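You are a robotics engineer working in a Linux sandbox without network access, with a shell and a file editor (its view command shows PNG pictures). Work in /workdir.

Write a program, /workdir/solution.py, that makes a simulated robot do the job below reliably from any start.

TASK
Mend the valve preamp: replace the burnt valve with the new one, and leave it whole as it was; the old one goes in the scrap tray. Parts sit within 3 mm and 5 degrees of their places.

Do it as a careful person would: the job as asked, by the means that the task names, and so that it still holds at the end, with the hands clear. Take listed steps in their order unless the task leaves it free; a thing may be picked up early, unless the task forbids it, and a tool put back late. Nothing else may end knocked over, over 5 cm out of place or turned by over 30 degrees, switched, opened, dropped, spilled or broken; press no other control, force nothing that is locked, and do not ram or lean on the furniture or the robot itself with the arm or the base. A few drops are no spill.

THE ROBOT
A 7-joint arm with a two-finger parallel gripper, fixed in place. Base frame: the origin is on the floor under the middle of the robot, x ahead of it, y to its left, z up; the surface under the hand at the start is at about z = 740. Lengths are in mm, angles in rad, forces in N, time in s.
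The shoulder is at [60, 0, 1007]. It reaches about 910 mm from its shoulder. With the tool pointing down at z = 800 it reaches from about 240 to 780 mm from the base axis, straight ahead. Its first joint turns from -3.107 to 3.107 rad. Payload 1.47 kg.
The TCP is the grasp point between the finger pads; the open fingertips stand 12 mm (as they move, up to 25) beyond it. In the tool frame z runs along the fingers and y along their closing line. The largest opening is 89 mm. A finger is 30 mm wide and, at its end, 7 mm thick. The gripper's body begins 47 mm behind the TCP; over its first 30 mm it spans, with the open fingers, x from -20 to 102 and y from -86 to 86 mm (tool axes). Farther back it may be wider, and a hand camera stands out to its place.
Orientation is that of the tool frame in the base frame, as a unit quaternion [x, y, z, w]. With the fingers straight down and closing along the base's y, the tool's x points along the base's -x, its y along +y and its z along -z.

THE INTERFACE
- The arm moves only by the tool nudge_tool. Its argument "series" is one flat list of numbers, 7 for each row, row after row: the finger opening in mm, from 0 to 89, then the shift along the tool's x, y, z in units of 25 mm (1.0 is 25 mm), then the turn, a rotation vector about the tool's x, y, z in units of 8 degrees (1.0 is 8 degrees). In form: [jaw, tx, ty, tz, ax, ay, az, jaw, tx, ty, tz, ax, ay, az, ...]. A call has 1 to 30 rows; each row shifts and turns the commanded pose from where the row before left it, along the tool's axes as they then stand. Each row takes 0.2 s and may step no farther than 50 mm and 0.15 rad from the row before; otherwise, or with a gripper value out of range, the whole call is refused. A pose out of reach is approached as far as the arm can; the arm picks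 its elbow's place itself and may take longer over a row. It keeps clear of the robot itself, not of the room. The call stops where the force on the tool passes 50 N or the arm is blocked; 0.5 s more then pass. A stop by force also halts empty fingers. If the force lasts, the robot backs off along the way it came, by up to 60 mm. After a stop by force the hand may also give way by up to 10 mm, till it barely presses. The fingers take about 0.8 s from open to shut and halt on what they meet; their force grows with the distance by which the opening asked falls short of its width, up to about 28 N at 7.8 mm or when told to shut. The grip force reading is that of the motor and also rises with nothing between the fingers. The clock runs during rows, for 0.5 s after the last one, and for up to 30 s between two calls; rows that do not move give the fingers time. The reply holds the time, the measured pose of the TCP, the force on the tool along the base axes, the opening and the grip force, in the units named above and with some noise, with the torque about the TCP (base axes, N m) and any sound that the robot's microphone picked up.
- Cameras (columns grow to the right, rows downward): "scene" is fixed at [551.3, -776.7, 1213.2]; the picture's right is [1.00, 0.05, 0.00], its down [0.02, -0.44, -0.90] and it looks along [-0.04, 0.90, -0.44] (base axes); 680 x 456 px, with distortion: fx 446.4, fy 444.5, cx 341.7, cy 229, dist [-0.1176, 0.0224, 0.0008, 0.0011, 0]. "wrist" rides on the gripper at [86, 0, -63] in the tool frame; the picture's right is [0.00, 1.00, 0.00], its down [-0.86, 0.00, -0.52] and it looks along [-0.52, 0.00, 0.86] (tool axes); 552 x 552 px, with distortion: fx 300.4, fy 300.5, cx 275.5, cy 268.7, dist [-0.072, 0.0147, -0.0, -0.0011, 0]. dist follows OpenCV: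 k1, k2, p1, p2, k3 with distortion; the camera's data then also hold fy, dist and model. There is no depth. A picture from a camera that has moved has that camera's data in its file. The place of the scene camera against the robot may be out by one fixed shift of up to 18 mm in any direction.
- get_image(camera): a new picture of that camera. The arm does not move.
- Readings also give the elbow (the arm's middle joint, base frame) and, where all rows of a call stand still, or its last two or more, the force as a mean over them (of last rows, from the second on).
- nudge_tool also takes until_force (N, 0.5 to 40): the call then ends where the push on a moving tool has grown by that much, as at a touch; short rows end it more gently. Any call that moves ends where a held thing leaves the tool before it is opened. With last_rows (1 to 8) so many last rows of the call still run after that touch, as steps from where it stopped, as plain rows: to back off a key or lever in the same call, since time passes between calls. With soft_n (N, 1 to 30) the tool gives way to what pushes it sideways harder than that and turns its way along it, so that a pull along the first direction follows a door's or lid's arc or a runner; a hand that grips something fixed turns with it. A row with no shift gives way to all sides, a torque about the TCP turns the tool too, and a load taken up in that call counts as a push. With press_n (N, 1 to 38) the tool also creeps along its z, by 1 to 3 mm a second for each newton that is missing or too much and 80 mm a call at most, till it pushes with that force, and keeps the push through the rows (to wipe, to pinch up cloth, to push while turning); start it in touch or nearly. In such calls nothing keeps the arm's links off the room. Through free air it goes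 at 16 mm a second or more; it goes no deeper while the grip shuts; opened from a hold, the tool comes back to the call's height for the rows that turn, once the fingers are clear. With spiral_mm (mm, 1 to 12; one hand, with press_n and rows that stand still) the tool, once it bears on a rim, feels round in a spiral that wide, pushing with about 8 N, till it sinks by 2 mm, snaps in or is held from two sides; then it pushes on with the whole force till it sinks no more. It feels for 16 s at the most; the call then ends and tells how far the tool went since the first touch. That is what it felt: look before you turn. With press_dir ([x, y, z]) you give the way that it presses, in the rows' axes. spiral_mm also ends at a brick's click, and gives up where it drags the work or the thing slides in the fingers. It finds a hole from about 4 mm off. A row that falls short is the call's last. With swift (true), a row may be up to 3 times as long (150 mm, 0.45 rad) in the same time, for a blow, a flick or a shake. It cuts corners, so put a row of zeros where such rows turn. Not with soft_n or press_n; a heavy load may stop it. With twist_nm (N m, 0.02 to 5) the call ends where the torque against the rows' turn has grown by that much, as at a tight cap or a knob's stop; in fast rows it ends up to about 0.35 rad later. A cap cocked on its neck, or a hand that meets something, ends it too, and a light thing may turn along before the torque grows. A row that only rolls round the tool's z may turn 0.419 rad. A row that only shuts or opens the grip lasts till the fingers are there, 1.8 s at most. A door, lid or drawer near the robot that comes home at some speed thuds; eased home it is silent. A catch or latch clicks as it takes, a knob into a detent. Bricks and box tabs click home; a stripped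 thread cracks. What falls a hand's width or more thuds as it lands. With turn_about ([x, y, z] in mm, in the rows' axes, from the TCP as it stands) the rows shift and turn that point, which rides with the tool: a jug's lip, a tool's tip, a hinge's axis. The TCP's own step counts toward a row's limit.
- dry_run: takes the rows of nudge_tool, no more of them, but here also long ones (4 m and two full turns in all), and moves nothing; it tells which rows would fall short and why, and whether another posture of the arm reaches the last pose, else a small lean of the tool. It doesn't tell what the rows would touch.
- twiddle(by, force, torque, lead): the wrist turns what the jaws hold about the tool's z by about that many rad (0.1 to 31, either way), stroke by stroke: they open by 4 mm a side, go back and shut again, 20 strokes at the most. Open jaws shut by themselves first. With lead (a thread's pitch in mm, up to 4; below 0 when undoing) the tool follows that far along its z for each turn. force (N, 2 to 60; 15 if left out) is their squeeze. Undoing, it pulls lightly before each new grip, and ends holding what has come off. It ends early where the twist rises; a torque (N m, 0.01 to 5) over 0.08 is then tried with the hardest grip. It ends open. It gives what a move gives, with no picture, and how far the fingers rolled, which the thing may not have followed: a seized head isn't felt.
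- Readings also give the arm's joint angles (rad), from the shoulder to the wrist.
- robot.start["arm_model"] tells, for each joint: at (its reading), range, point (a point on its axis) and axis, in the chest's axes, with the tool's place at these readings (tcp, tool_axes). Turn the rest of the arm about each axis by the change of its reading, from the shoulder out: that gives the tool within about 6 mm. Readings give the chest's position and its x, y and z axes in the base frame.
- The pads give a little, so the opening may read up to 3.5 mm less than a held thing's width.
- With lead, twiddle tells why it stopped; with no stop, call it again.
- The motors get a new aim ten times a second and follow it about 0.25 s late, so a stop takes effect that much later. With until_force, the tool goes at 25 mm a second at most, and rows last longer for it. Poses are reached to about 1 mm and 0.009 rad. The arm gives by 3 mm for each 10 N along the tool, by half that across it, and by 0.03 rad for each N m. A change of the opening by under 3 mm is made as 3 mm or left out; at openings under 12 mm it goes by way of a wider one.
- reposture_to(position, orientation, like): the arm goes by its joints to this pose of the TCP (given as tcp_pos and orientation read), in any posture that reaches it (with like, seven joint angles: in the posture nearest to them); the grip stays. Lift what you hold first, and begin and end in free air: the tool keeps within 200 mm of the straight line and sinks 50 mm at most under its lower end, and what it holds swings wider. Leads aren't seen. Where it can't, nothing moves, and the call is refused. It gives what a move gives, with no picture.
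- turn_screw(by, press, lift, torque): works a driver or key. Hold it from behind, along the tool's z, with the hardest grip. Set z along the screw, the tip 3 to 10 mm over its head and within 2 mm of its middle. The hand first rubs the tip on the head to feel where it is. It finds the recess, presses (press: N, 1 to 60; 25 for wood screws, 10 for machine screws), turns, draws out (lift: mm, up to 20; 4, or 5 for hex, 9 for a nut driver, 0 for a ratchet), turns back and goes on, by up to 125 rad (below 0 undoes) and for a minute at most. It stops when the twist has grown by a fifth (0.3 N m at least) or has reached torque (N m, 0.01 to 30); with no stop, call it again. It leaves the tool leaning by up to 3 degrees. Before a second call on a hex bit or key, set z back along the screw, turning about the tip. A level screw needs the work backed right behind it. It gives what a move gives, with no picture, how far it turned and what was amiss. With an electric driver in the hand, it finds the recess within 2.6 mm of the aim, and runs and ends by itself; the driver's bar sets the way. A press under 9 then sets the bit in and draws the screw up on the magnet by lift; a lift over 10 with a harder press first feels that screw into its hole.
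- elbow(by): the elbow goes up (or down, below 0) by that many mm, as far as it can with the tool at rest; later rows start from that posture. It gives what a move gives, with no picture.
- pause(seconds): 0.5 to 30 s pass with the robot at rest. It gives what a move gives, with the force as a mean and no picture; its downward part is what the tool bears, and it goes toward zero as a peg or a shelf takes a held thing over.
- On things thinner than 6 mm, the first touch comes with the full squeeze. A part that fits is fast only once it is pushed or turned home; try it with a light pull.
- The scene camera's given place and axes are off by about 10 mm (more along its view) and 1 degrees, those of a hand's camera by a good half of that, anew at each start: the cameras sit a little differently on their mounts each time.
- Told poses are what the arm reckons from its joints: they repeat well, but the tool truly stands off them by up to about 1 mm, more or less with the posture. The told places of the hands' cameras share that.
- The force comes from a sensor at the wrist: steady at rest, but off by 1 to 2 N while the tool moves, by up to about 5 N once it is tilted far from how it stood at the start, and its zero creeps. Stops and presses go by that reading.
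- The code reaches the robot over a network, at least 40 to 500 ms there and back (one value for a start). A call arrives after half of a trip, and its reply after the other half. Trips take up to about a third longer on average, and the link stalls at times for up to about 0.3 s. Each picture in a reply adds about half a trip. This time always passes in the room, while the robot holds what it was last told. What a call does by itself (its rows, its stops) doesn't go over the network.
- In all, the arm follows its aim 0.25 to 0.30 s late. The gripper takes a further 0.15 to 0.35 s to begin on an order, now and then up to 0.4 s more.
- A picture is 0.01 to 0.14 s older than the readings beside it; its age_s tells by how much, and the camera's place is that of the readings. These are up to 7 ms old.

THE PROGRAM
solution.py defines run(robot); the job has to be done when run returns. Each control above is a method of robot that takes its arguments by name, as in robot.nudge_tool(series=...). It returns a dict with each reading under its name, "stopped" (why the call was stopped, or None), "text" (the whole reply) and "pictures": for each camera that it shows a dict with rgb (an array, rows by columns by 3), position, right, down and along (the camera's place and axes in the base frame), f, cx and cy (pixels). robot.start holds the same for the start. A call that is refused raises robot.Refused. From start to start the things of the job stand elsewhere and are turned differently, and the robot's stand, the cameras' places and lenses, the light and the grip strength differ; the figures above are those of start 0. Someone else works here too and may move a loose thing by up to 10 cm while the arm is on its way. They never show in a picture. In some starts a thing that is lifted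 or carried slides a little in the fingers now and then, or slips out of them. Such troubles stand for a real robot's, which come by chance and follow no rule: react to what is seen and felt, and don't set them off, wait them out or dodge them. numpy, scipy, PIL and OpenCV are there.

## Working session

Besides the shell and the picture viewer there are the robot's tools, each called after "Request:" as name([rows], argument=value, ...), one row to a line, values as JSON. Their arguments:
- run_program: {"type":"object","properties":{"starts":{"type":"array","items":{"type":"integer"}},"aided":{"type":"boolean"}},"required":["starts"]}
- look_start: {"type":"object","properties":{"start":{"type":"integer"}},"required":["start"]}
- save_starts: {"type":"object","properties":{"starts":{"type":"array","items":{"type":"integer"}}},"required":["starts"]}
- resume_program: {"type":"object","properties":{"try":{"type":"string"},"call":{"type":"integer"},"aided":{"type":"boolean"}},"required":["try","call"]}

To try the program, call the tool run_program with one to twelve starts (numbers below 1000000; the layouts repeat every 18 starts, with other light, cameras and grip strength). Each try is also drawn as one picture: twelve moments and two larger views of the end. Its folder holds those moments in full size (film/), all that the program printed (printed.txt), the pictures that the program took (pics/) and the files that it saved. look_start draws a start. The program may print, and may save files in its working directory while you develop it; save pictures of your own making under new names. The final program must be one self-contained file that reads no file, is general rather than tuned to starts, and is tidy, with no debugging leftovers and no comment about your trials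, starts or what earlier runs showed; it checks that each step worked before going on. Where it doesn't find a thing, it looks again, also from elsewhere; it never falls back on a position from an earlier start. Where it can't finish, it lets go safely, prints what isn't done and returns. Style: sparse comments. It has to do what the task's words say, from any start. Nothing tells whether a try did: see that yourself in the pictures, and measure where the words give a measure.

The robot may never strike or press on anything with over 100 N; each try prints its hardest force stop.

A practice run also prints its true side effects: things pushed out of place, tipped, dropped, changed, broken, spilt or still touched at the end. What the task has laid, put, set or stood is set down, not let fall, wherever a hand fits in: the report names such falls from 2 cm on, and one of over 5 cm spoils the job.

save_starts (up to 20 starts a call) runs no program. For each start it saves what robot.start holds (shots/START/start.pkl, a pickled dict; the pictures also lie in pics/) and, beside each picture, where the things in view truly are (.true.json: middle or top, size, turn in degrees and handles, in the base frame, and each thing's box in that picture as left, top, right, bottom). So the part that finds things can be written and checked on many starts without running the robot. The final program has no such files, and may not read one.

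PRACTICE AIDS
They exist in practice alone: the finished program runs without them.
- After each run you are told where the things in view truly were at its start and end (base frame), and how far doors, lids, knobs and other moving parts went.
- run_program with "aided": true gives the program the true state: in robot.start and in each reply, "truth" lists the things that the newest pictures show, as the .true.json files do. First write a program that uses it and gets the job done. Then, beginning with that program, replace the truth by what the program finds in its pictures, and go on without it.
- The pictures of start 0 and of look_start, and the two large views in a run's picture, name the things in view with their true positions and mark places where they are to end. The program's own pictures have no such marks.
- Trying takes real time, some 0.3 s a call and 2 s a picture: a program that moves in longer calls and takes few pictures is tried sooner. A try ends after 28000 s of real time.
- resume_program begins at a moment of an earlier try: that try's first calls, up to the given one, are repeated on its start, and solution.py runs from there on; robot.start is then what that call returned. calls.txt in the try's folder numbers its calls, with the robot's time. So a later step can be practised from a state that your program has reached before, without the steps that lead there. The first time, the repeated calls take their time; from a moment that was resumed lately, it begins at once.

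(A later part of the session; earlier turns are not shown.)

View /workdir/m_scene0.png

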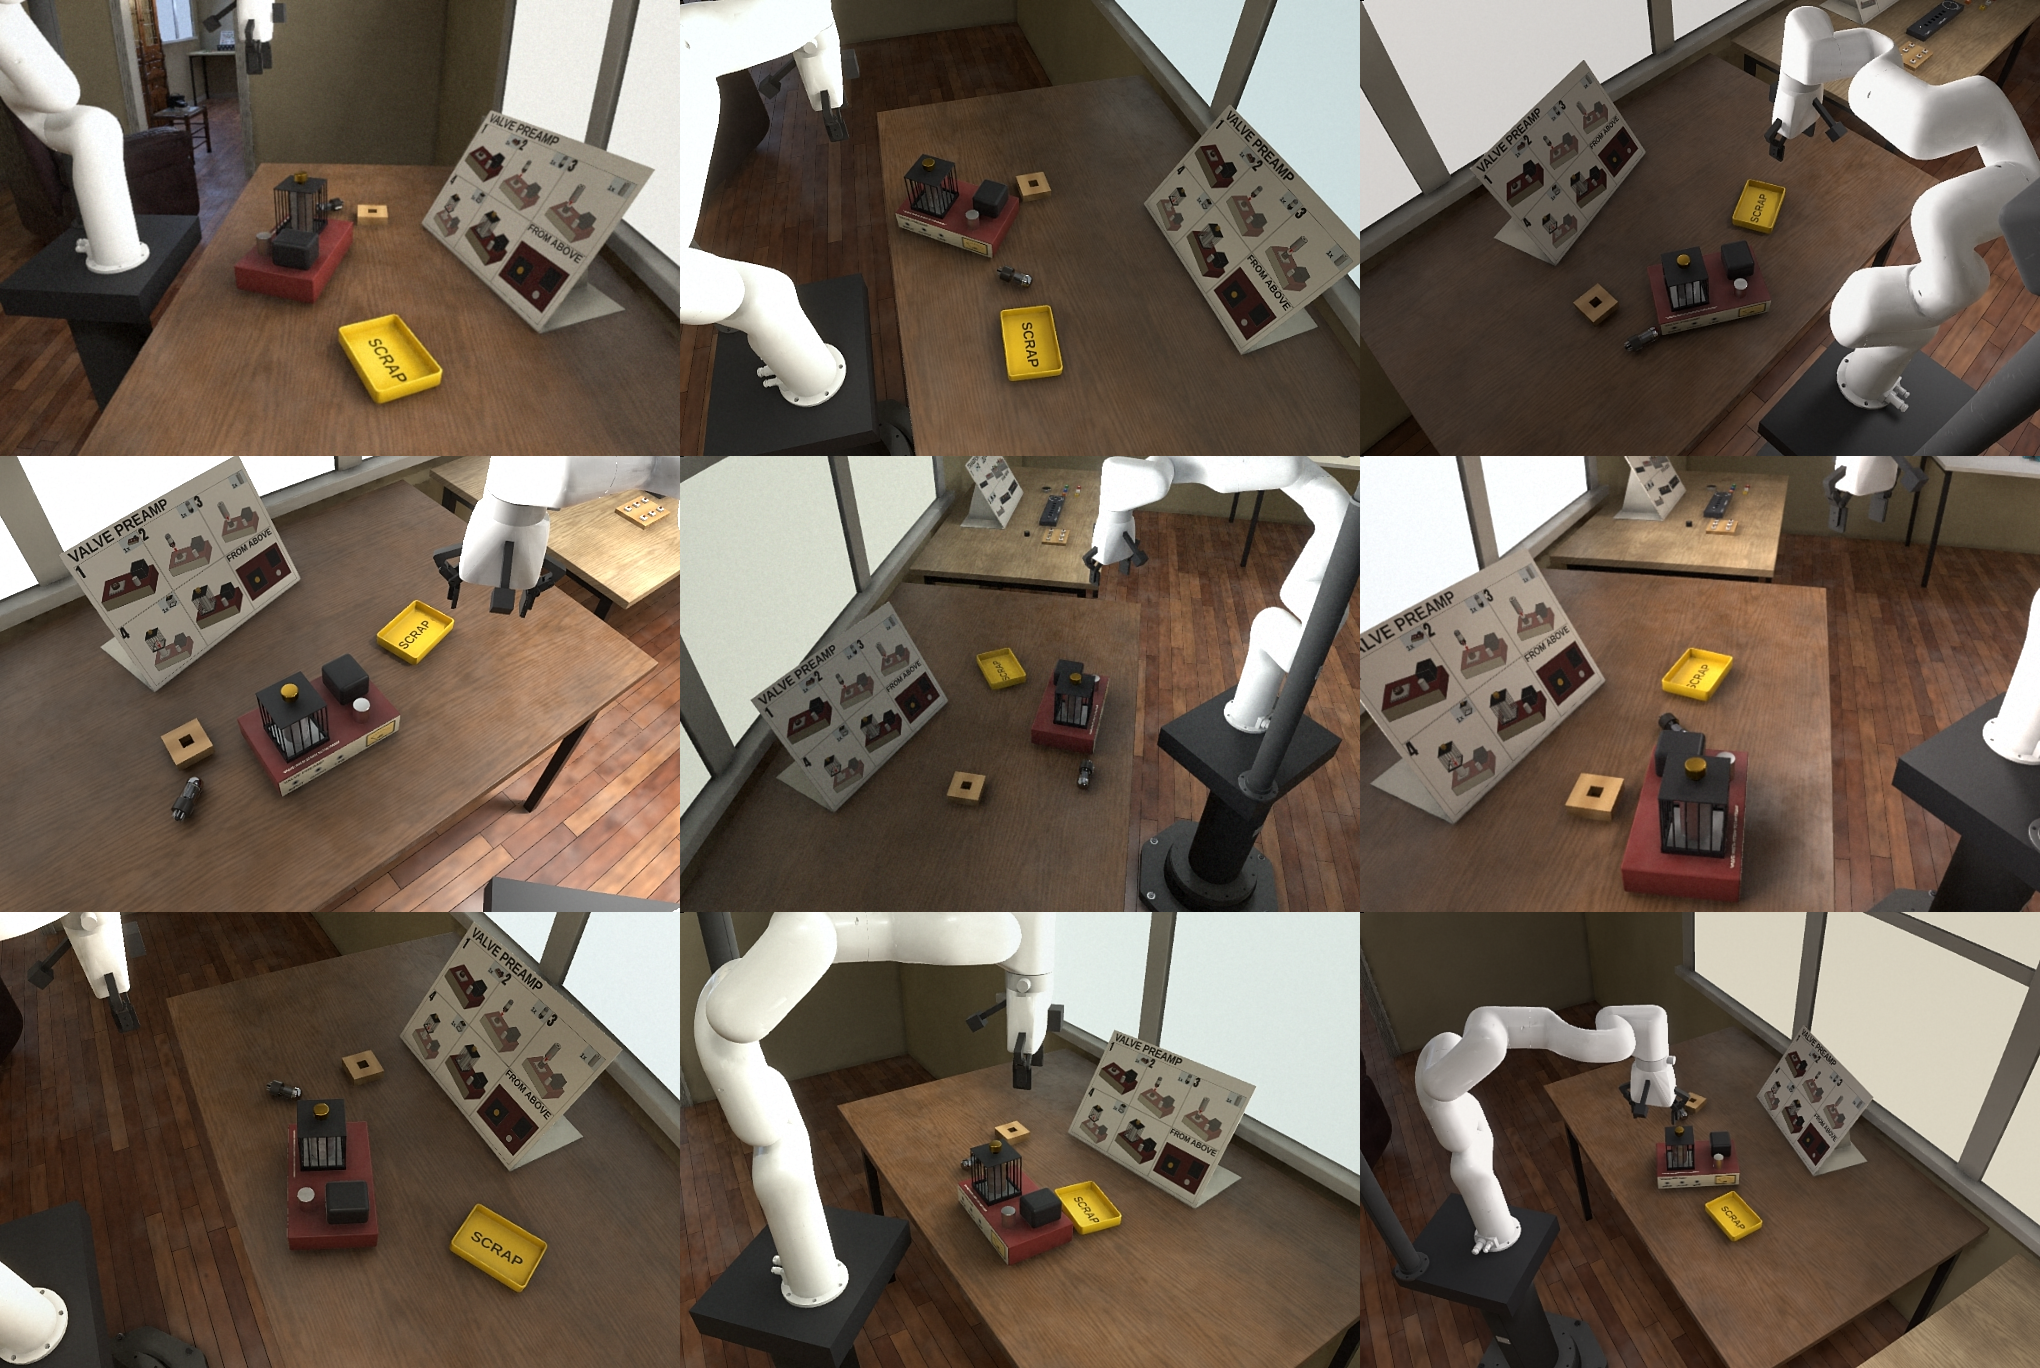

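View /workdir/m_wrist0.png

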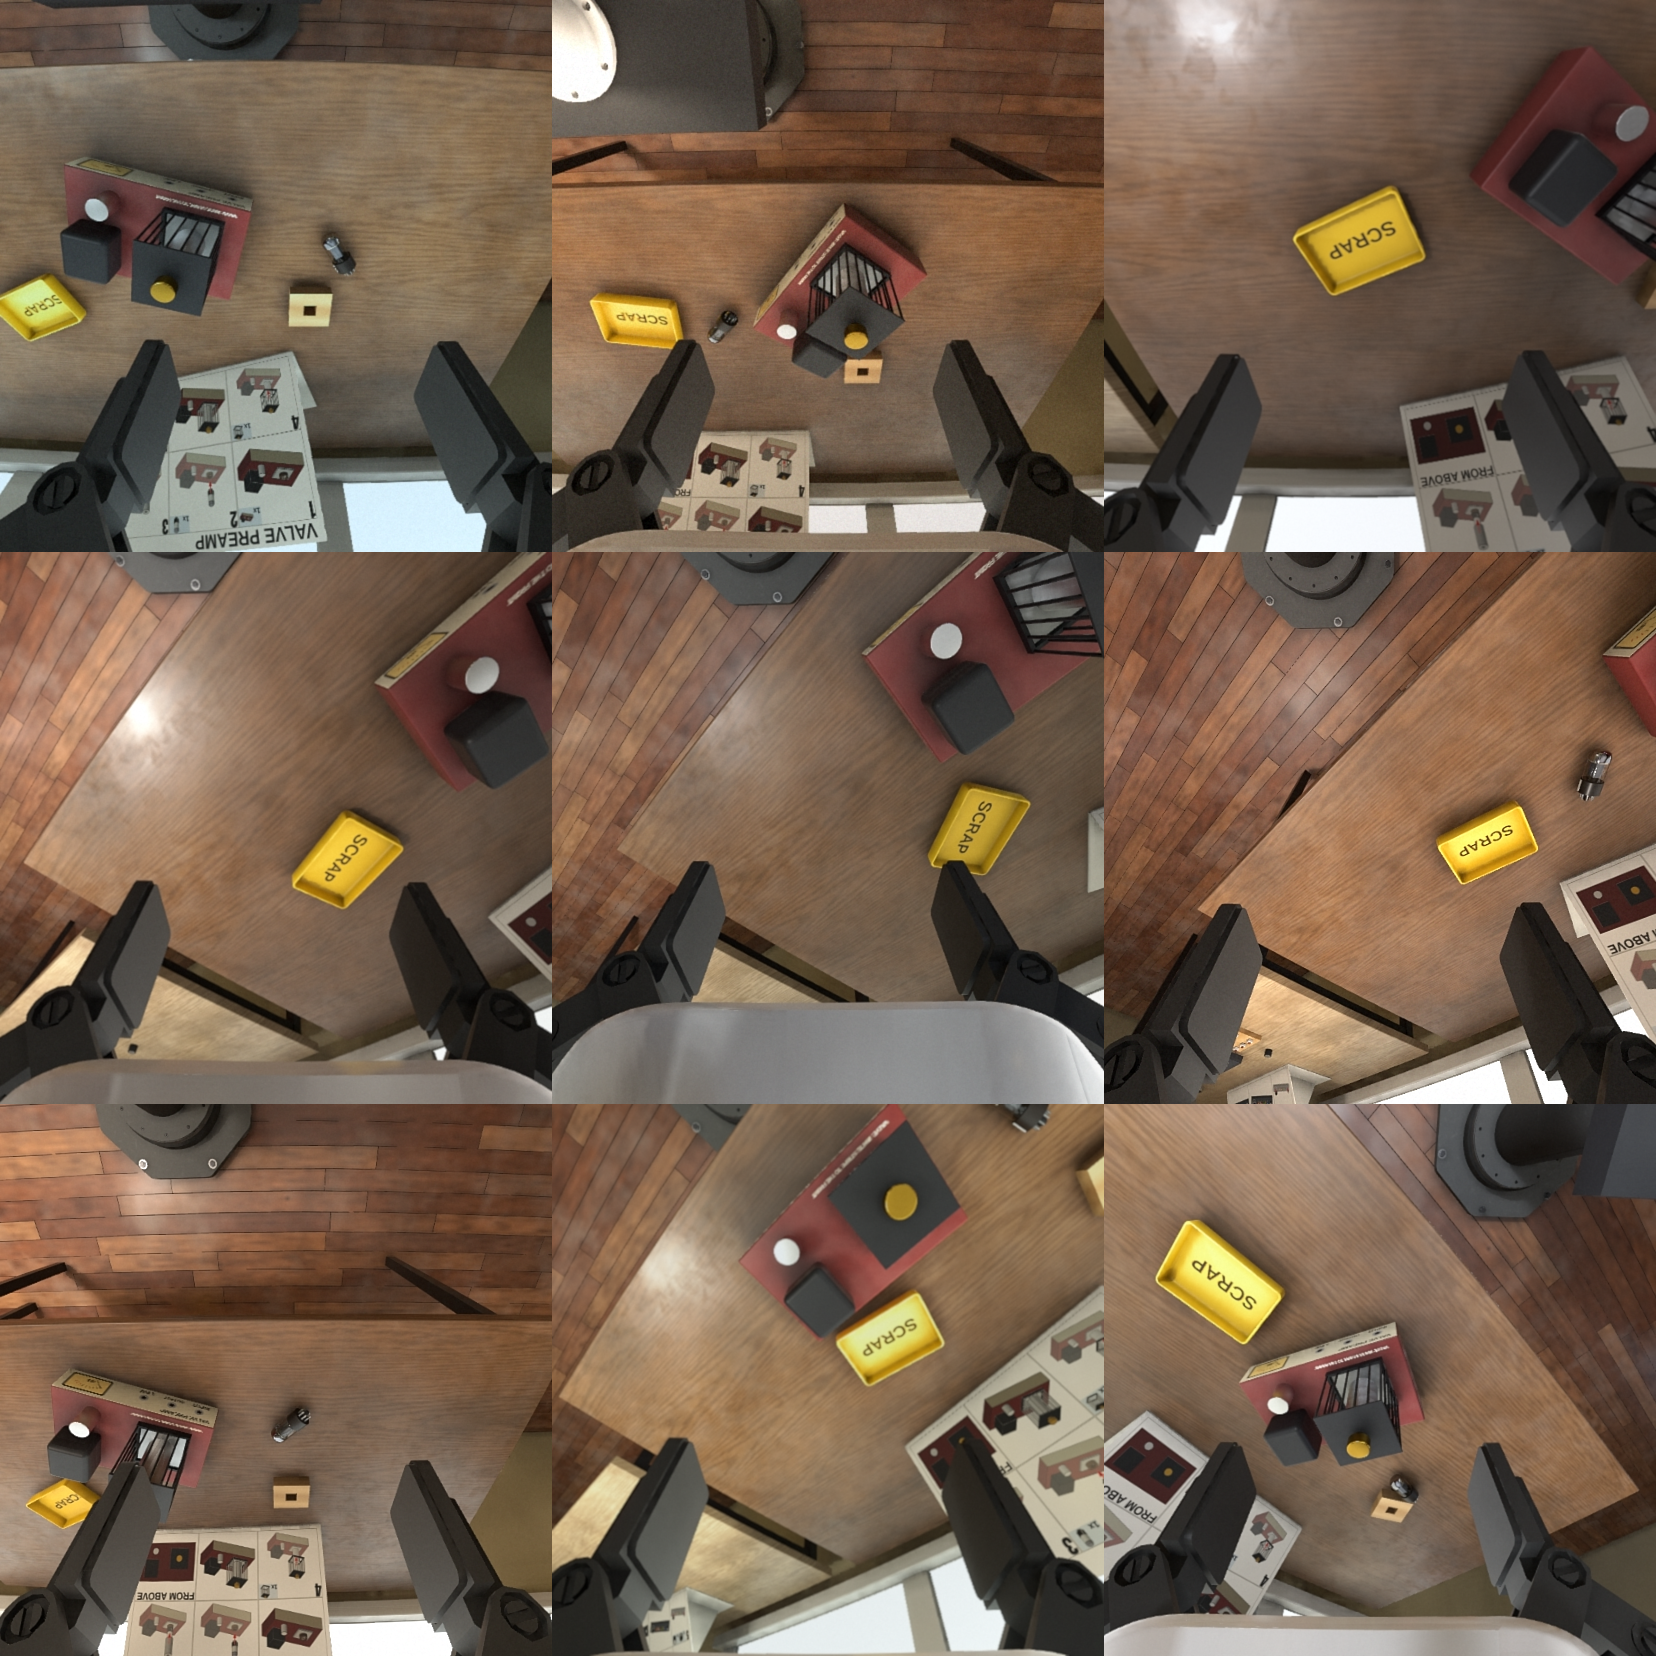

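View /workdir/m_scene1.png

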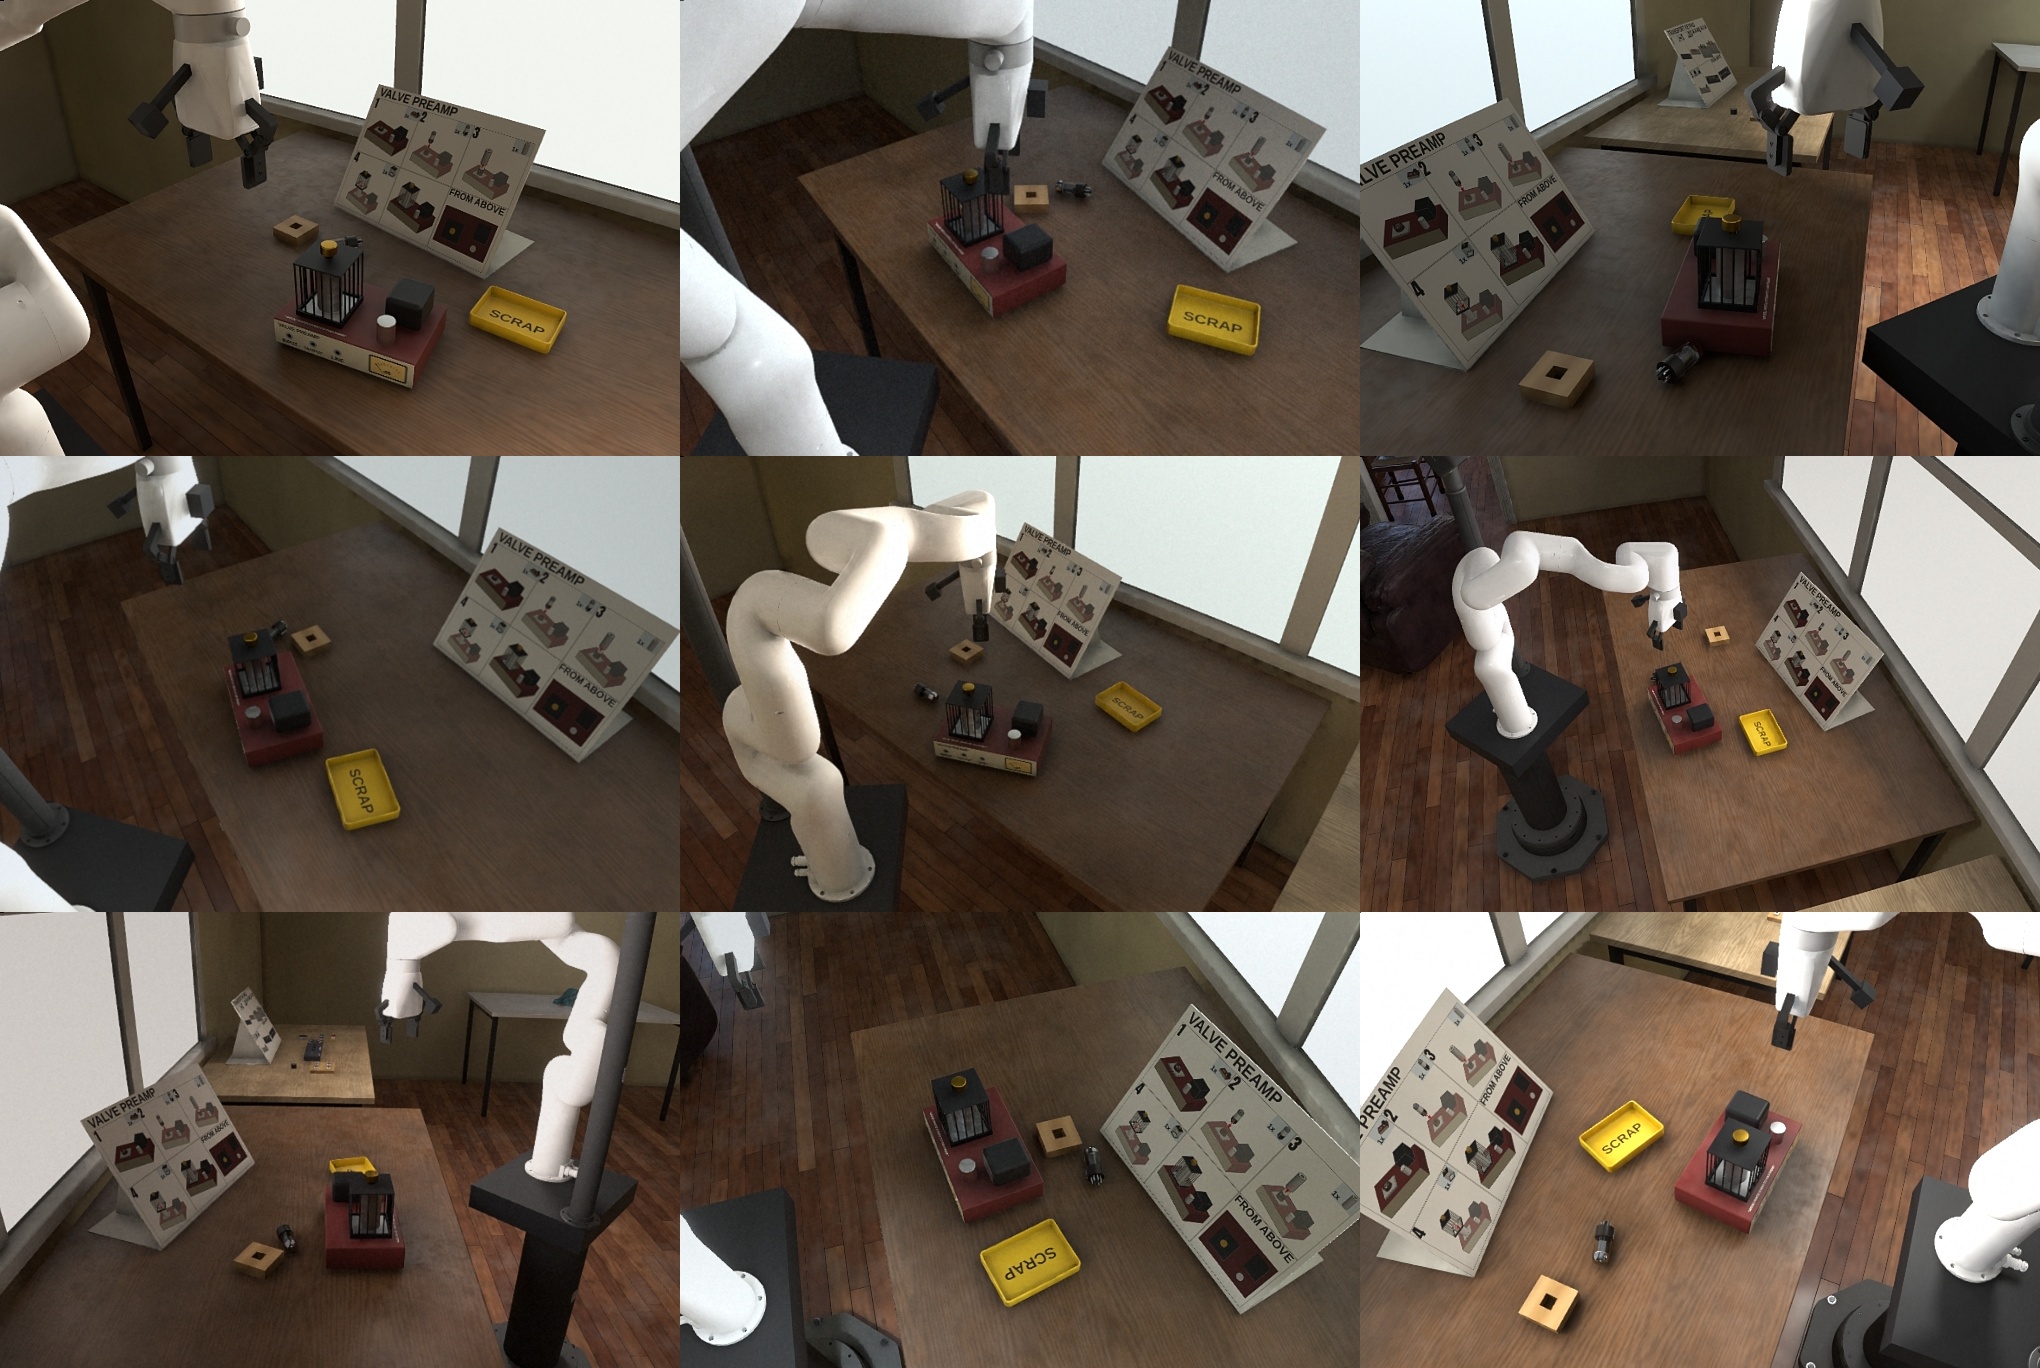

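```bash
cd /workdir; python3 -c "
import json,pickle,numpy as np
from scipy.spatial.transform import Rotation as R
np.set_printoptions(precision=3,suppress=True,linewidth=200)
for i in range(18):
    s=pickle.load(open(f'shots/{i}/start.pkl','rb'))
    p=s['pictures']['wrist']; M=R.from_quat(s['orientation']).as_matrix()
    print(i,M.T@(p['position']-s['tcp_pos']),M.T@p['along'],M.T@p['right'],p['f'],p['fy'],p['cx'],p['cy'],p['dist'], s['joint angles'])
"
```

```text
0 [ 86.4   0.9 -63.3] [-0.517  0.001  0.856] [ 0.001  1.    -0.001] 300.4 300.5 275.5 268.7 [-0.072  0.015 -0.    -0.001  0.   ] [1.094, -0.522, -0.407, 2.091, -0.199, 1.536, -2.4]
1 [ 86.7   0.7 -63.1] [-0.518 -0.     0.855] [0.001 1.    0.001] 300.4 300.5 275.5 268.7 [-0.072  0.015 -0.    -0.001  0.   ] [1.108, -0.482, 0.01, 2.171, 0.003, 1.452, -2.025]
2 [ 86.7  -0.5 -63.1] [-0.517  0.001  0.856] [ 0.     1.    -0.001] 300.4 300.5 275.5 268.7 [-0.072  0.015 -0.    -0.001  0.   ] [-0.747, -0.255, 0.286, 2.079, 0.075, 1.307, 2.653]
3 [ 85.6  -0.5 -62.9] [-0.517 -0.     0.856] [0. 1. 0.] 300.4 300.5 275.5 268.7 [-0.072  0.015 -0.    -0.001  0.   ] [0.576, 0.019, 0.058, 1.848, -0.002, 1.274, -2.506]
4 [ 86.599   0.473 -56.9  ] [-0.516 -0.     0.857] [0.001 1.    0.001] 300.4 300.5 275.5 268.7 [-0.072  0.015 -0.    -0.001  0.   ] [1.192, -0.293, -0.597, 2.049, -0.168, 1.34, -2.489]
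5 [ 86.174  -0.974 -63.175] [-0.515 -0.002  0.857] [-0.001  1.     0.002] 300.4 300.5 275.5 268.7 [-0.072  0.015 -0.    -0.001  0.   ] [1.077, -0.482, -0.41, 2.087, -0.185, 1.501, -2.417]
6 [ 85.699  -0.771 -62.9  ] [-0.518 -0.     0.856] [-0.001  1.     0.   ] 300.4 300.5 275.5 268.7 [-0.072  0.015 -0.    -0.001  0.   ] [0.744, -0.182, 0.012, 1.923, 0.002, 1.4, -2.384]
7 [ 85.374   0.8   -63.071] [-0.517  0.     0.856] [0.001 1.    0.   ] 300.4 300.5 275.5 268.7 [-0.072  0.015 -0.    -0.001  0.   ] [0.602, -0.141, -0.014, 1.766, -0.002, 1.515, -2.552]
8 [ 85.6  -0.9 -63.2] [-0.518  0.001  0.856] [ 0.     1.    -0.001] 300.4 300.5 275.5 268.7 [-0.072  0.015 -0.    -0.001  0.   ] [-1.1, -0.072, -0.005, 1.796, 0.0, 1.419, 2.037]
9 [ 85.528   0.429 -63.329] [-0.517  0.001  0.856] [ 0.     1.    -0.001] 300.4 300.5 275.5 268.7 [-0.072  0.015 -0.    -0.001  0.   ] [-1.611, -1.091, 0.787, 2.066, 0.728, 1.909, 2.253]
10 [ 86.974   0.    -63.174] [-0.517 -0.002  0.856] [-0.001  1.     0.002] 300.4 300.5 275.5 268.7 [-0.072  0.015 -0.    -0.001  0.   ] [1.04, -0.318, 0.0, 2.171, -0.002, 1.288, -2.101]
11 [ 85.7   0.8 -63.1] [-0.518 -0.     0.856] [0.    1.    0.001] 300.4 300.5 275.5 268.7 [-0.072  0.015 -0.    -0.001  0.   ] [1.436, -0.337, 0.002, 2.128, 0.0, 1.351, -1.703]
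12 [ 85.174  -0.4   -63.07 ] [-0.516 -0.001  0.856] [-0.001  1.     0.   ] 300.4 300.5 275.5 268.7 [-0.072  0.015 -0.    -0.001  0.   ] [1.433, 0.089, 0.016, 1.506, -0.002, 1.546, -1.693]
13 [ 85.3  -0.1 -63. ] [-0.517  0.     0.856] [0.001 1.    0.   ] 300.4 300.5 275.5 268.7 [-0.072  0.015 -0.    -0.001  0.   ] [0.955, 0.061, 0.003, 1.798, 0.0, 1.283, -2.183]
14 [ 86.7  -0.5 -62.9] [-0.518  0.002  0.855] [ 0.     1.    -0.002] 300.4 300.5 275.5 268.7 [-0.072  0.015 -0.    -0.001  0.   ] [0.654, 0.024, 0.038, 1.822, 0.0, 1.293, -2.449]
15 [ 86.975   0.9   -62.574] [-0.516  0.     0.857] [ 0.  1. -0.] 300.4 300.5 275.5 268.7 [-0.072  0.015 -0.    -0.001  0.   ] [0.723, -0.202, 0.044, 1.883, 0.009, 1.459, -2.377]
16 [ 86.3  -0.5 -63.1] [-0.517 -0.001  0.856] [-0.     1.     0.001] 300.4 300.5 275.5 268.7 [-0.072  0.015 -0.    -0.001  0.   ] [1.086, -0.243, 0.024, 1.951, 0.005, 1.435, -2.033]
17 [ 87.2    -0.174 -63.3  ] [-0.516  0.002  0.857] [ 0.002  1.    -0.001] 300.4 300.5 275.5 268.7 [-0.072  0.015 -0.    -0.001  0.   ] [-0.848, -0.225, 0.557, 2.019, 0.122, 1.316, 2.81]
```

```bash
mkdir -p /workdir/dev; cd /workdir; cat > dev/base0.py <<'EOF'
import numpy as np, cv2, pickle
from scipy.spatial.transform import Rotation as Rot
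np.set_printoptions(precision=2,suppress=True,linewidth=200)
def unit(v):
    v=np.asarray(v,float); return v/np.linalg.norm(v)
def Rz(a): return Rot.from_euler('z',a).as_matrix()
DOWN=np.diag([-1.,1,-1])
class Arm:
    def __init__(s,robot):
        s.r=robot; s.jaw=89.; s.take(robot.start); s.n=0
        s.jaw=89 if robot.start['width']>85 else 0
    def take(s,o):
        s.o=o; s.p=np.array(o['tcp_pos'],float); s.R=Rot.from_quat(o['orientation']).as_matrix(); return o
    def rows(s,p,R,step=40,ang=0.13):
        d=np.asarray(p,float)-s.p; rv=Rot.from_matrix(s.R.T@R).as_rotvec()
        n=int(max(1,np.ceil(np.linalg.norm(d)/step),np.ceil(np.linalg.norm(rv)/ang)))
        out=[];Rc=s.R
        for i in range(n):
            out.append([s.jaw,*(Rc.T@d/n/25),*(rv/n/np.radians(8))]); Rc=Rc@Rot.from_rotvec(rv/n).as_matrix()
        return out
    def move(s,p,R=None,step=40,ang=0.13,**kw):
        R=s.R if R is None else R
        rows=s.rows(p,R,step,ang)
        for i in range(0,len(rows),30):
            o=s.take(s.r.nudge_tool(series=[float(x) for r in rows[i:i+30] for x in r],**kw))
            if o['stopped']: break
        print('move',np.array(p),'err',s.p-p,np.degrees(Rot.from_matrix(s.R@R.T).as_rotvec()),'F',o['force'],'M',o['moment'],'w',o['width'],o['grip_force'],o['stopped'],'t',o['time'])
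        return o
    def grip(s,w,n=1):
        s.jaw=w; o=s.take(s.r.nudge_tool(series=[float(w),0,0,0,0,0,0]*n)); print('grip',w,o['width'],o['grip_force'],o['force'],s.p); return o
    def pic(s,name,cam='wrist'):
        o=s.r.get_image(camera=cam); s.take(o); pickle.dump(o,open(f'{name}.pkl','wb')); cv2.imwrite(f'{name}.png',o['pictures'][cam]['rgb'][...,::-1]); return o
CP=np.array([86.,0,-63]); CA=unit([-0.517,0,0.856])
def view(target,az,el,dist):
    """camera looks along azimuth az, pitched el below the horizon"""
    R=Rz(az)@Rot.from_euler('y',-(np.radians(58.9)-el)).as_matrix()@DOWN
    cam=np.asarray(target,float)-dist*(R@CA)
    return cam-R@CP,R
EOF
cat dev/base0.py > solution.py; cat >> solution.py <<'EOF'
def run(robot):
    a=Arm(robot); r=np.radians
    print(robot.start.get('truth'))
    a.move(*view([850,0,880],r(0),r(35),330)); a.pic('board'); print(a.o['text'])
    a.move(*view([850,60,900],r(0),r(35),220)); a.pic('board2')
    a.move(*view([850,-60,900],r(0),r(35),220)); a.pic('board3')
    a.move([450,100,1100],DOWN)
    a.move(*view([444,45,850],r(-15),r(45),230)); a.pic('pre1')
    a.move([450,100,1100],DOWN)
    a.move([485,259,900],DOWN)
    a.move(*view([485,259,755],r(0),r(70),150)); a.pic('v1')
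    a.move(*view([590,220,755],r(0),r(80),170)); a.pic('h1')
    a.move([485,259,950],DOWN)
EOF
```

```text
(no output)
```

Request:
run_program(starts=[0], aided=true)

```text
start 0: the program crashed; ended at 4 s after 2 calls; force stops 0; side effects: none; picture: runs/002_start0/film.png
truly, at the start (base frame, mm): valve preamp middle [442.0, -6.0, 792.0], turned -105.0 degrees; new valve middle [485.0, 259.0, 755.0], turned -69.0 degrees; shield can middle [444.0, 45.0, 843.0], turned -105.0 degrees; guard cage middle [444.0, 45.0, 855.0], turned -105.0 degrees; scrap tray top [601.0, -271.0, 744.0], turned -67.0 degrees; valve holder middle [590.0, 220.0, 751.0], turned -90.0 degrees
truly, at the end (base frame, mm): valve preamp middle [442.0, -6.0, 792.0], turned -105.0 degrees; new valve middle [485.0, 259.0, 755.0], turned -69.0 degrees; shield can middle [444.0, 45.0, 843.0], turned -105.0 degrees; guard cage middle [444.0, 45.0, 855.0], turned -105.0 degrees; scrap tray top [601.0, -271.0, 744.0], turned -67.0 degrees; preamp leaflet middle [867.0, 27.0, 873.0], turned -71.0 degrees; valve holder middle [590.0, 220.0, 751.0], turned -90.0 degrees; scrap tray middle [601.0, -271.0, 752.0], turned -67.0 degrees
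[{'name': 'valve preamp', 'centre': [442.0, -6.0, 792.0], 'size': [240.0, 150.0, 104.0], 'yaw': -105.0, 'tilt': 0, 'foot_top_z': [740.0, 844.0]}, {'name': 'new valve', 'centre': [485.0, 259.0, 755.0], 'size': [32.0, 32.0, 79.0], 'yaw': -69.0, 'tilt': 92, 'foot_top_z': [736.0, 775.0]}, {'name': 'shield can', 'centre': [444.0, 45.0, 843.0], 'size': [41.0, 41.0, 86.0], 'yaw': -105.0, 'tilt': 0, 'foot_top_z': [800.0, 886.0]}, {'name': 'guard cage', 'centre': [444.0, 45.0, 855.0], 'size': [81.0, 81.0, 122.0], 'yaw': -105.0, 'tilt': 0, 'foot_top_z': [794.0, 916.0]}, {'name': 'scrap tray', 'top': [601.0, -271.0, 744.0], 'size': [132.0, 92.0], 'yaw': -67.0}, {'name': 'valve holder', 'centre': [590.0, 220.0, 751.0], 'size': [70.0, 70.0, 22.0], 'yaw': -90.0, 'tilt': 0, 'foot_top_z': [740.0, 762.0]}]
move [ 683.73    0.   1046.38] err [-0.23  1.4   0.62] [0.   0.13 0.  ] F [0.1, -0.4, -0.3] M [0.07, 0.02, 0.02] w 88.8 0.1 None t 4.1
Traceback (most recent call last):
  File "solution.py", line 42, in run
    a.move(*view([850,0,880],r(0),r(35),330)); a.pic('board'); print(a.o['text'])
                                               ~~~~~^^^^^^^^^
  File "solution.py", line 32, in pic
    o=s.r.get_image(camera=cam); s.take(o); pickle.dump(o,open(f'{name}.pkl','wb')); cv2.imwrite(f'{name}.png',o['pictures'][cam]['rgb'][...,::-1]); return o
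                                 ~~~~~~^^^
  File "solution.py", line 13, in take
    s.o=o; s.p=np.array(o['tcp_pos'],float); s.R=Rot.from_quat(o['orientation']).as_matrix(); return o
                        ~^^^^^^^^^^^
KeyError: 'tcp_pos'
```

```bash
cd /workdir; sed -i "s/o=s.r.get_image(camera=cam); s.take(o); /o=s.r.get_image(camera=cam); o['arm']=(s.p,s.R); /" dev/base0.py solution.py; ls runs/*; cat runs/*/calls.txt | cut -c1-300
```

```text
calls.txt
film
film.png
pics
printed.txt
solution.py
1 4.1 s nudge_tool
2 4.2 s get_image
```

Request:
run_program(starts=[0], aided=true)

```text
start 0: the program ran to its end; ended at 21 s after 16 calls; force stops 0; side effects: none; picture: runs/003_start0/film.png
truly, at the start (base frame, mm): valve preamp middle [442.0, -6.0, 792.0], turned -105.0 degrees; new valve middle [485.0, 259.0, 755.0], turned -69.0 degrees; shield can middle [444.0, 45.0, 843.0], turned -105.0 degrees; guard cage middle [444.0, 45.0, 855.0], turned -105.0 degrees; scrap tray top [601.0, -271.0, 744.0], turned -67.0 degrees; valve holder middle [590.0, 220.0, 751.0], turned -90.0 degrees
truly, at the end (base frame, mm): valve preamp middle [442.0, -6.0, 792.0], turned -105.0 degrees; new valve middle [485.0, 259.0, 755.0], turned -69.0 degrees; shield can middle [444.0, 45.0, 843.0], turned -105.0 degrees; guard cage middle [444.0, 45.0, 855.0], turned -105.0 degrees; scrap tray top [601.0, -271.0, 744.0], turned -67.0 degrees; valve holder middle [590.0, 220.0, 751.0], turned -90.0 degrees
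eamp', 'centre': [442.0, -6.0, 792.0], 'size': [240.0, 150.0, 104.0], 'yaw': -105.0, 'tilt': 0, 'foot_top_z': [740.0, 844.0]}, {'name': 'new valve', 'centre': [485.0, 259.0, 755.0], 'size': [32.0, 32.0, 79.0], 'yaw': -69.0, 'tilt': 92, 'foot_top_z': [736.0, 775.0]}, {'name': 'shield can', 'centre': [444.0, 45.0, 843.0], 'size': [41.0, 41.0, 86.0], 'yaw': -105.0, 'tilt': 0, 'foot_top_z': [800.0, 886.0]}, {'name': 'guard cage', 'centre': [444.0, 45.0, 855.0], 'size': [81.0, 81.0, 122.0], 'yaw': -105.0, 'tilt': 0, 'foot_top_z': [794.0, 916.0]}, {'name': 'scrap tray', 'top': [601.0, -271.0, 744.0], 'size': [132.0, 92.0], 'yaw': -67.0}, {'name': 'valve holder', 'centre': [590.0, 220.0, 751.0], 'size': [70.0, 70.0, 22.0], 'yaw': -90.0, 'tilt': 0, 'foot_top_z': [740.0, 762.0]}]
move [ 683.73    0.   1046.38] err [-0.23  1.4   0.62] [0.   0.13 0.  ] F [0.1, -0.4, -0.3] M [0.07, 0.02, 0.02] w 88.8 0.1 None t 4.1
time: 4.1
tcp_pos: [683.5, 1.4, 1047.0]
orientation: [0.0, 0.979, 0.0, 0.206]
force: [0.1, -0.4, -0.3]
moment: [0.07, 0.02, 0.02]
width: 88.8
grip_force: 0.1
joint angles: [2.03, -0.838, -1.531, 1.653, -1.065, 1.196, -2.548]
elbow: [203.1, -170.9, 1205.2]
joints allow a turn about the tool's z of: [6.109, -0.524]
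chest position: [-0.1, -0.1, 1007.1]
chest axes: [[1.0, 0.0, 0.0], [0.0, 1.0, 0.0], [0.0, 0.0, 1.0]]
move [ 773.87   60.   1003.33] err [ 0.23 -0.4  -0.13] [0.11 0.25 0.02] F [0.1, -0.9, 0.2] M [0.1, 0.02, 0.04] w 88.8 0.1 None t 5.4
move [ 773.87  -60.   1003.33] err [ 0.03  0.8  -0.13] [-0.02 -0.34  0.11] F [0.0, -0.3, -0.1] M [0.04, 0.0, 0.02] w 88.8 0.0 None t 7.5
move [ 450  100 1100] err [ 1.1 -0.7 -0.5] [-0.23 -0.23 -0.34] F [0.2, -0.4, 0.3] M [0.06, 0.05, 0.0] w 88.8 0.1 None t 10.9
move [382.08  61.59 972.05] err [-0.78  0.71  0.55] [0.1  0.22 0.2 ] F [0.4, -0.4, 0.8] M [0.06, 0.09, 0.0] w 88.8 0.0 None t 12.4
move [ 450  100 1100] err [ 0.4  0.2 -0.1] [ 0.11  0.11 -0.23] F [0.6, -0.5, -0.2] M [0.07, 0.09, 0.0] w 88.8 0.2 None t 14.1
move [485 259 900] err [-0.9 -0.5 -0.6] [-0.46  0.    0.23] F [0.4, -0.5, 0.2] M [0.06, 0.06, 0.0] w 88.8 0.0 None t 16.1
move [505.88 259.   817.55] err [0.72 0.   0.15] [ 0.48 -0.32  0.18] F [0.3, -0.4, 0.0] M [0.07, 0.03, -0.01] w 88.8 0.1 None t 17.4
move [617.94 220.   832.67] err [ 0.36 -0.6   0.43] [ 0.2   0.22 -0.15] F [0.2, -0.4, 0.5] M [0.07, -0.01, -0.02] w 88.8 0.0 None t 18.6
move [485 259 950] err [-0.2  1.1 -1.1] [-0.34  0.    0.  ] F [0.3, -0.3, -0.1] M [0.05, 0.05, 0.0] w 88.8 0.0 None t 21.1
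```

```bash
cd /workdir; ls runs/003_start0 runs/003_start0/pics; cat > dev/mont.py <<'EOF'
import sys,cv2,numpy as np
out=sys.argv[1]; cols=int(sys.argv[2]); sc=float(sys.argv[3]); fs=sys.argv[4:]
ims=[]
for f in fs:
    rot=f.endswith('@'); f=f.rstrip('@')
    im=cv2.imread(f)
    if rot: im=im[::-1,::-1].copy()
    im=cv2.resize(im,None,fx=sc,fy=sc,interpolation=cv2.INTER_CUBIC if sc>1 else cv2.INTER_AREA)
    cv2.putText(im,'/'.join(f.split('/')[-2:])[-40:],(4,14),0,0.45,(0,255,255),1); ims.append(im)
h=max(i.shape[0] for i in ims); w=max(i.shape[1] for i in ims)
ims=[cv2.copyMakeBorder(i,0,h-i.shape[0],0,w-i.shape[1],0) for i in ims]
while len(ims)%cols: ims.append(np.zeros_like(ims[0]))
cv2.imwrite(out,np.vstack([np.hstack(ims[i:i+cols]) for i in range(0,len(ims),cols)]))
EOF
d=runs/003_start0; python3 dev/mont.py m.png 3 1.2 $d/board.png@ $d/board2.png@ $d/board3.png@ $d/pre1.png@ $d/v1.png@ $d/h1.png@
```

```text
runs/003_start0:
board.pkl
board.png
board2.pkl
board2.png
board3.pkl
board3.png
calls.txt
film
film.png
h1.pkl
h1.png
pics
pre1.pkl
pre1.png
printed.txt
solution.py
v1.pkl
v1.png

runs/003_start0/pics:
000_scene.json
000_scene.png
000_wrist.json
000_wrist.png
002_wrist.json
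002_wrist.png
005_wrist.json
005_wrist.png
007_wrist.json
007_wrist.png
011_wrist.json
011_wrist.png
016_wrist.json
016_wrist.png
018_wrist.json
018_wrist.png
```

View /workdir/m.png

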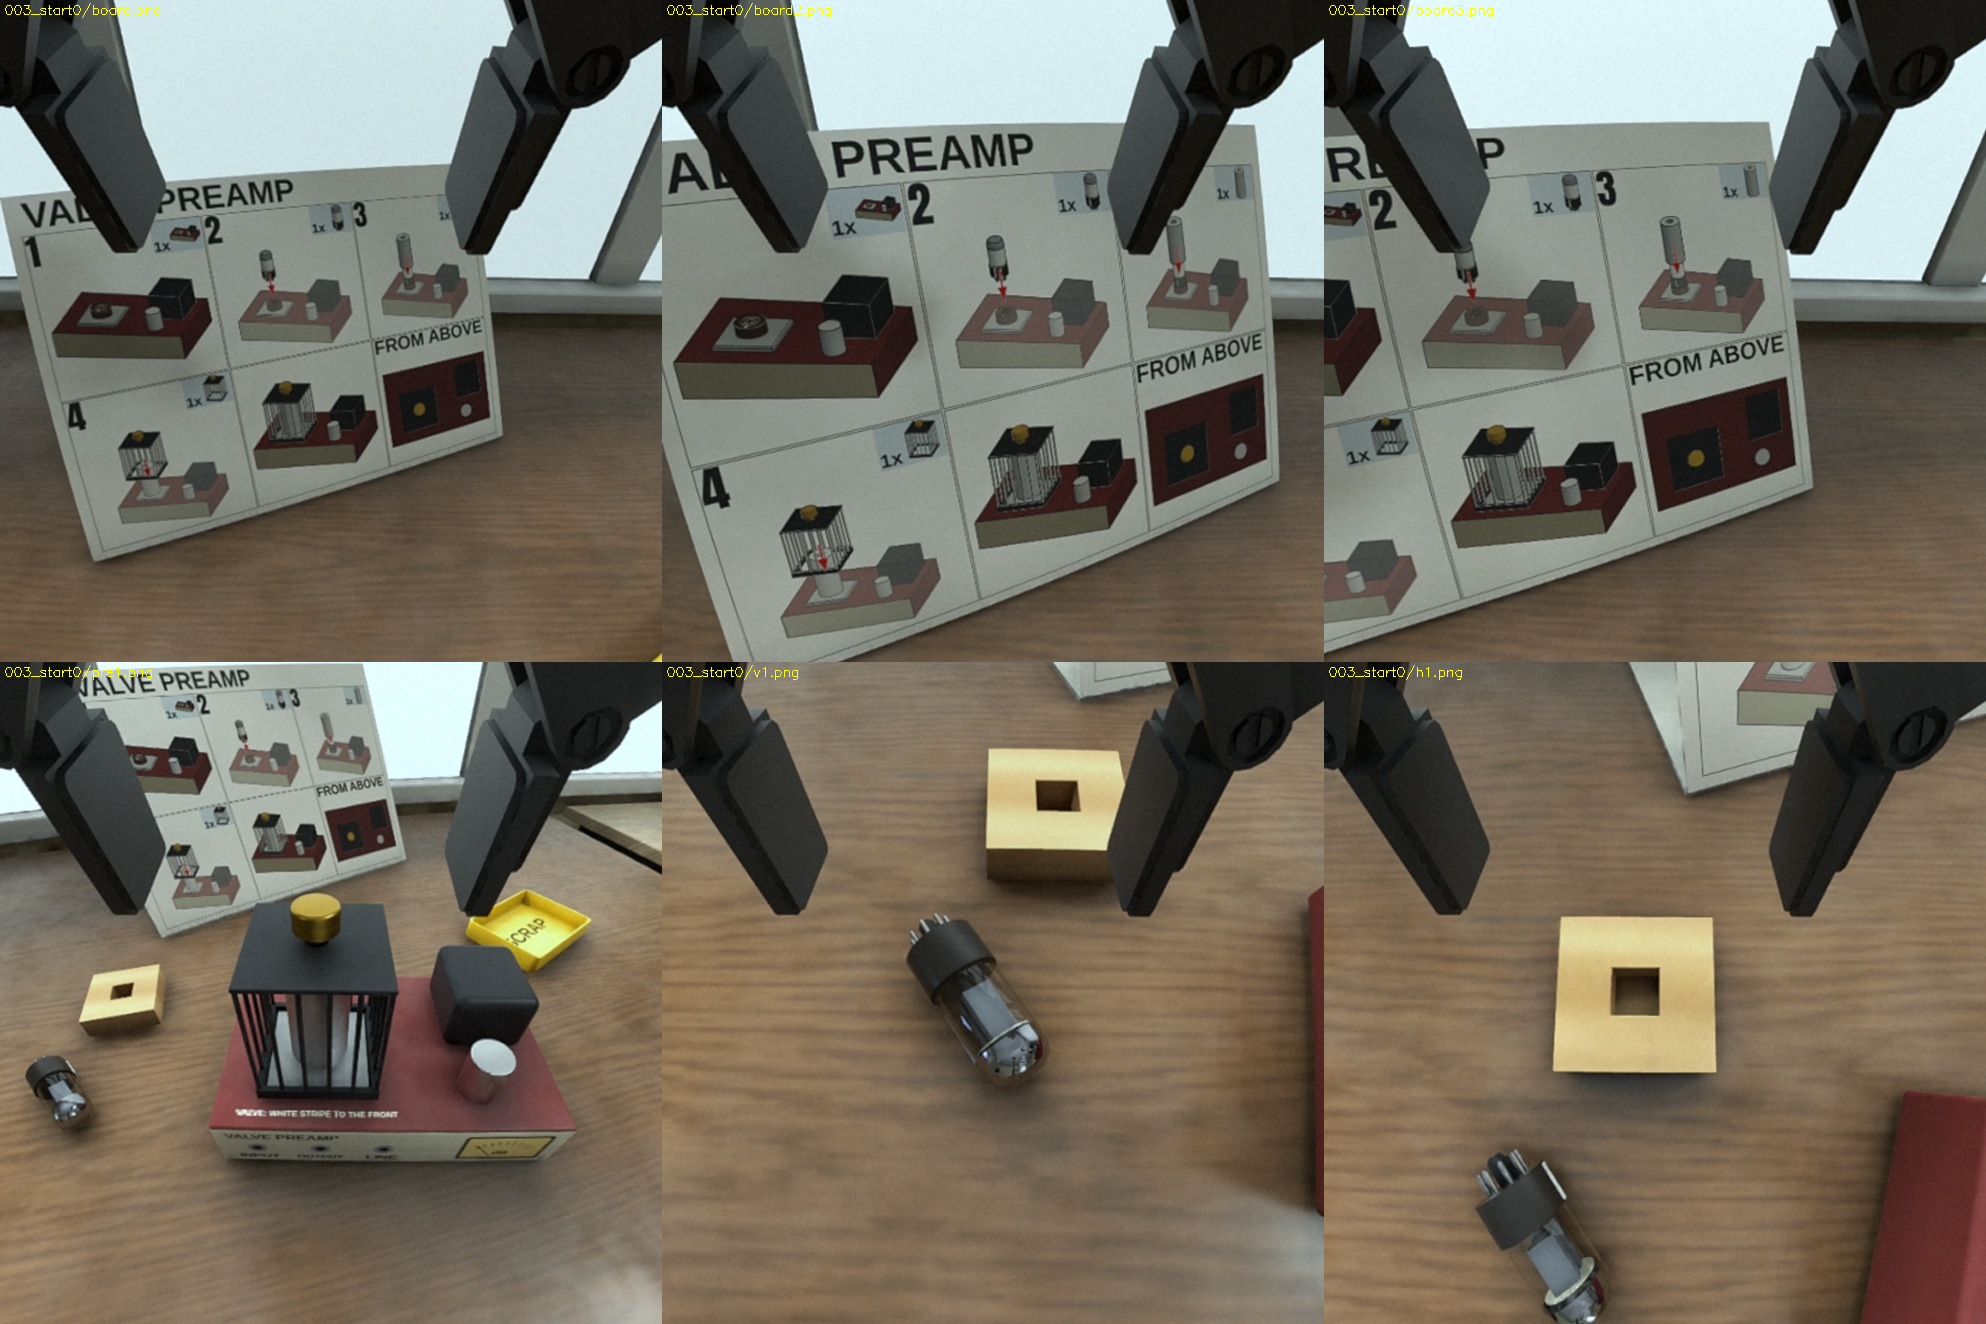

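```bash
cd /workdir; python3 -c "
import cv2,numpy as np
d='runs/003_start0/'
def c(f,x,y,w,s):
    im=cv2.imread(d+f)[::-1,::-1]; return cv2.resize(im[y:y+w,x:x+w],(s,s),interpolation=cv2.INTER_CUBIC)
cv2.imwrite('m.png',np.vstack([np.hstack([c('board2.png',0,200,160,800),c('pre1.png',160,180,240,800)]),np.hstack([c('v1.png',180,195,180,800),c('h1.png',100,392,160,800)])]))
"
cat dev/base0.py > solution.py; cat >> solution.py <<'EOF'
def run(robot):
    a=Arm(robot); r=np.radians
    c=np.array([444,45,0.]); z=lambda h:np.array([0,0,h]); R=Rz(r(-15))@DOWN
    a.move(c+z(960),R); a.pic('a0')
    a.grip(50)
    a.move(c+z(913),R,step=10); a.move(c+z(913),R); a.pic('a1')
    a.grip(0); a.pic('a2')
    for h in [916,920,926,940]:
        a.move(c+z(h),R,step=3)
    a.pic('a3')
    a.move(c+z(1030),R,step=15); a.pic('a4'); a.pic('a4s','scene')
    q=np.array([600,-120,0.])
    a.move(q+z(1030),R,step=25); a.move(q+z(870),R,step=25)
    a.move(q+z(850),R,step=2,until_force=4)
    a.grip(60); a.move(q+z(1000),R)
    a.move(c+z(1000),R)
    a.move(*view([444,45,840],r(-15),r(45),200)); a.pic('b0')
    a.move(c+z(950),R);  a.pic('b1')
    a.move(*view([444,45,886],r(-15),r(85),170)); a.pic('b2')
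    a.move(c+z(950),R)
    a.move(c+z(872),R,step=10); a.move(c+z(872),R)
    a.grip(0); a.pic('b3')
    for h in [875,879,885,900]:
        a.move(c+z(h),R,step=3)
    a.move(c+z(980),R,step=15); a.pic('b4'); a.pic('b4s','scene')
    q=np.array([580,100,0.])
    a.move(q+z(980),R,step=25); a.move(q+z(825),R,step=25)
    a.move(q+z(800),R,step=2,until_force=4)
    a.grip(70); a.move(q+z(980),R)
    a.move(c+z(980),R)
    a.move(*view([444,45,830],r(-15),r(45),170)); a.pic('c0')
    a.move(c+z(930),R);  a.pic('c1')
EOF
```

```text
(no output)
```

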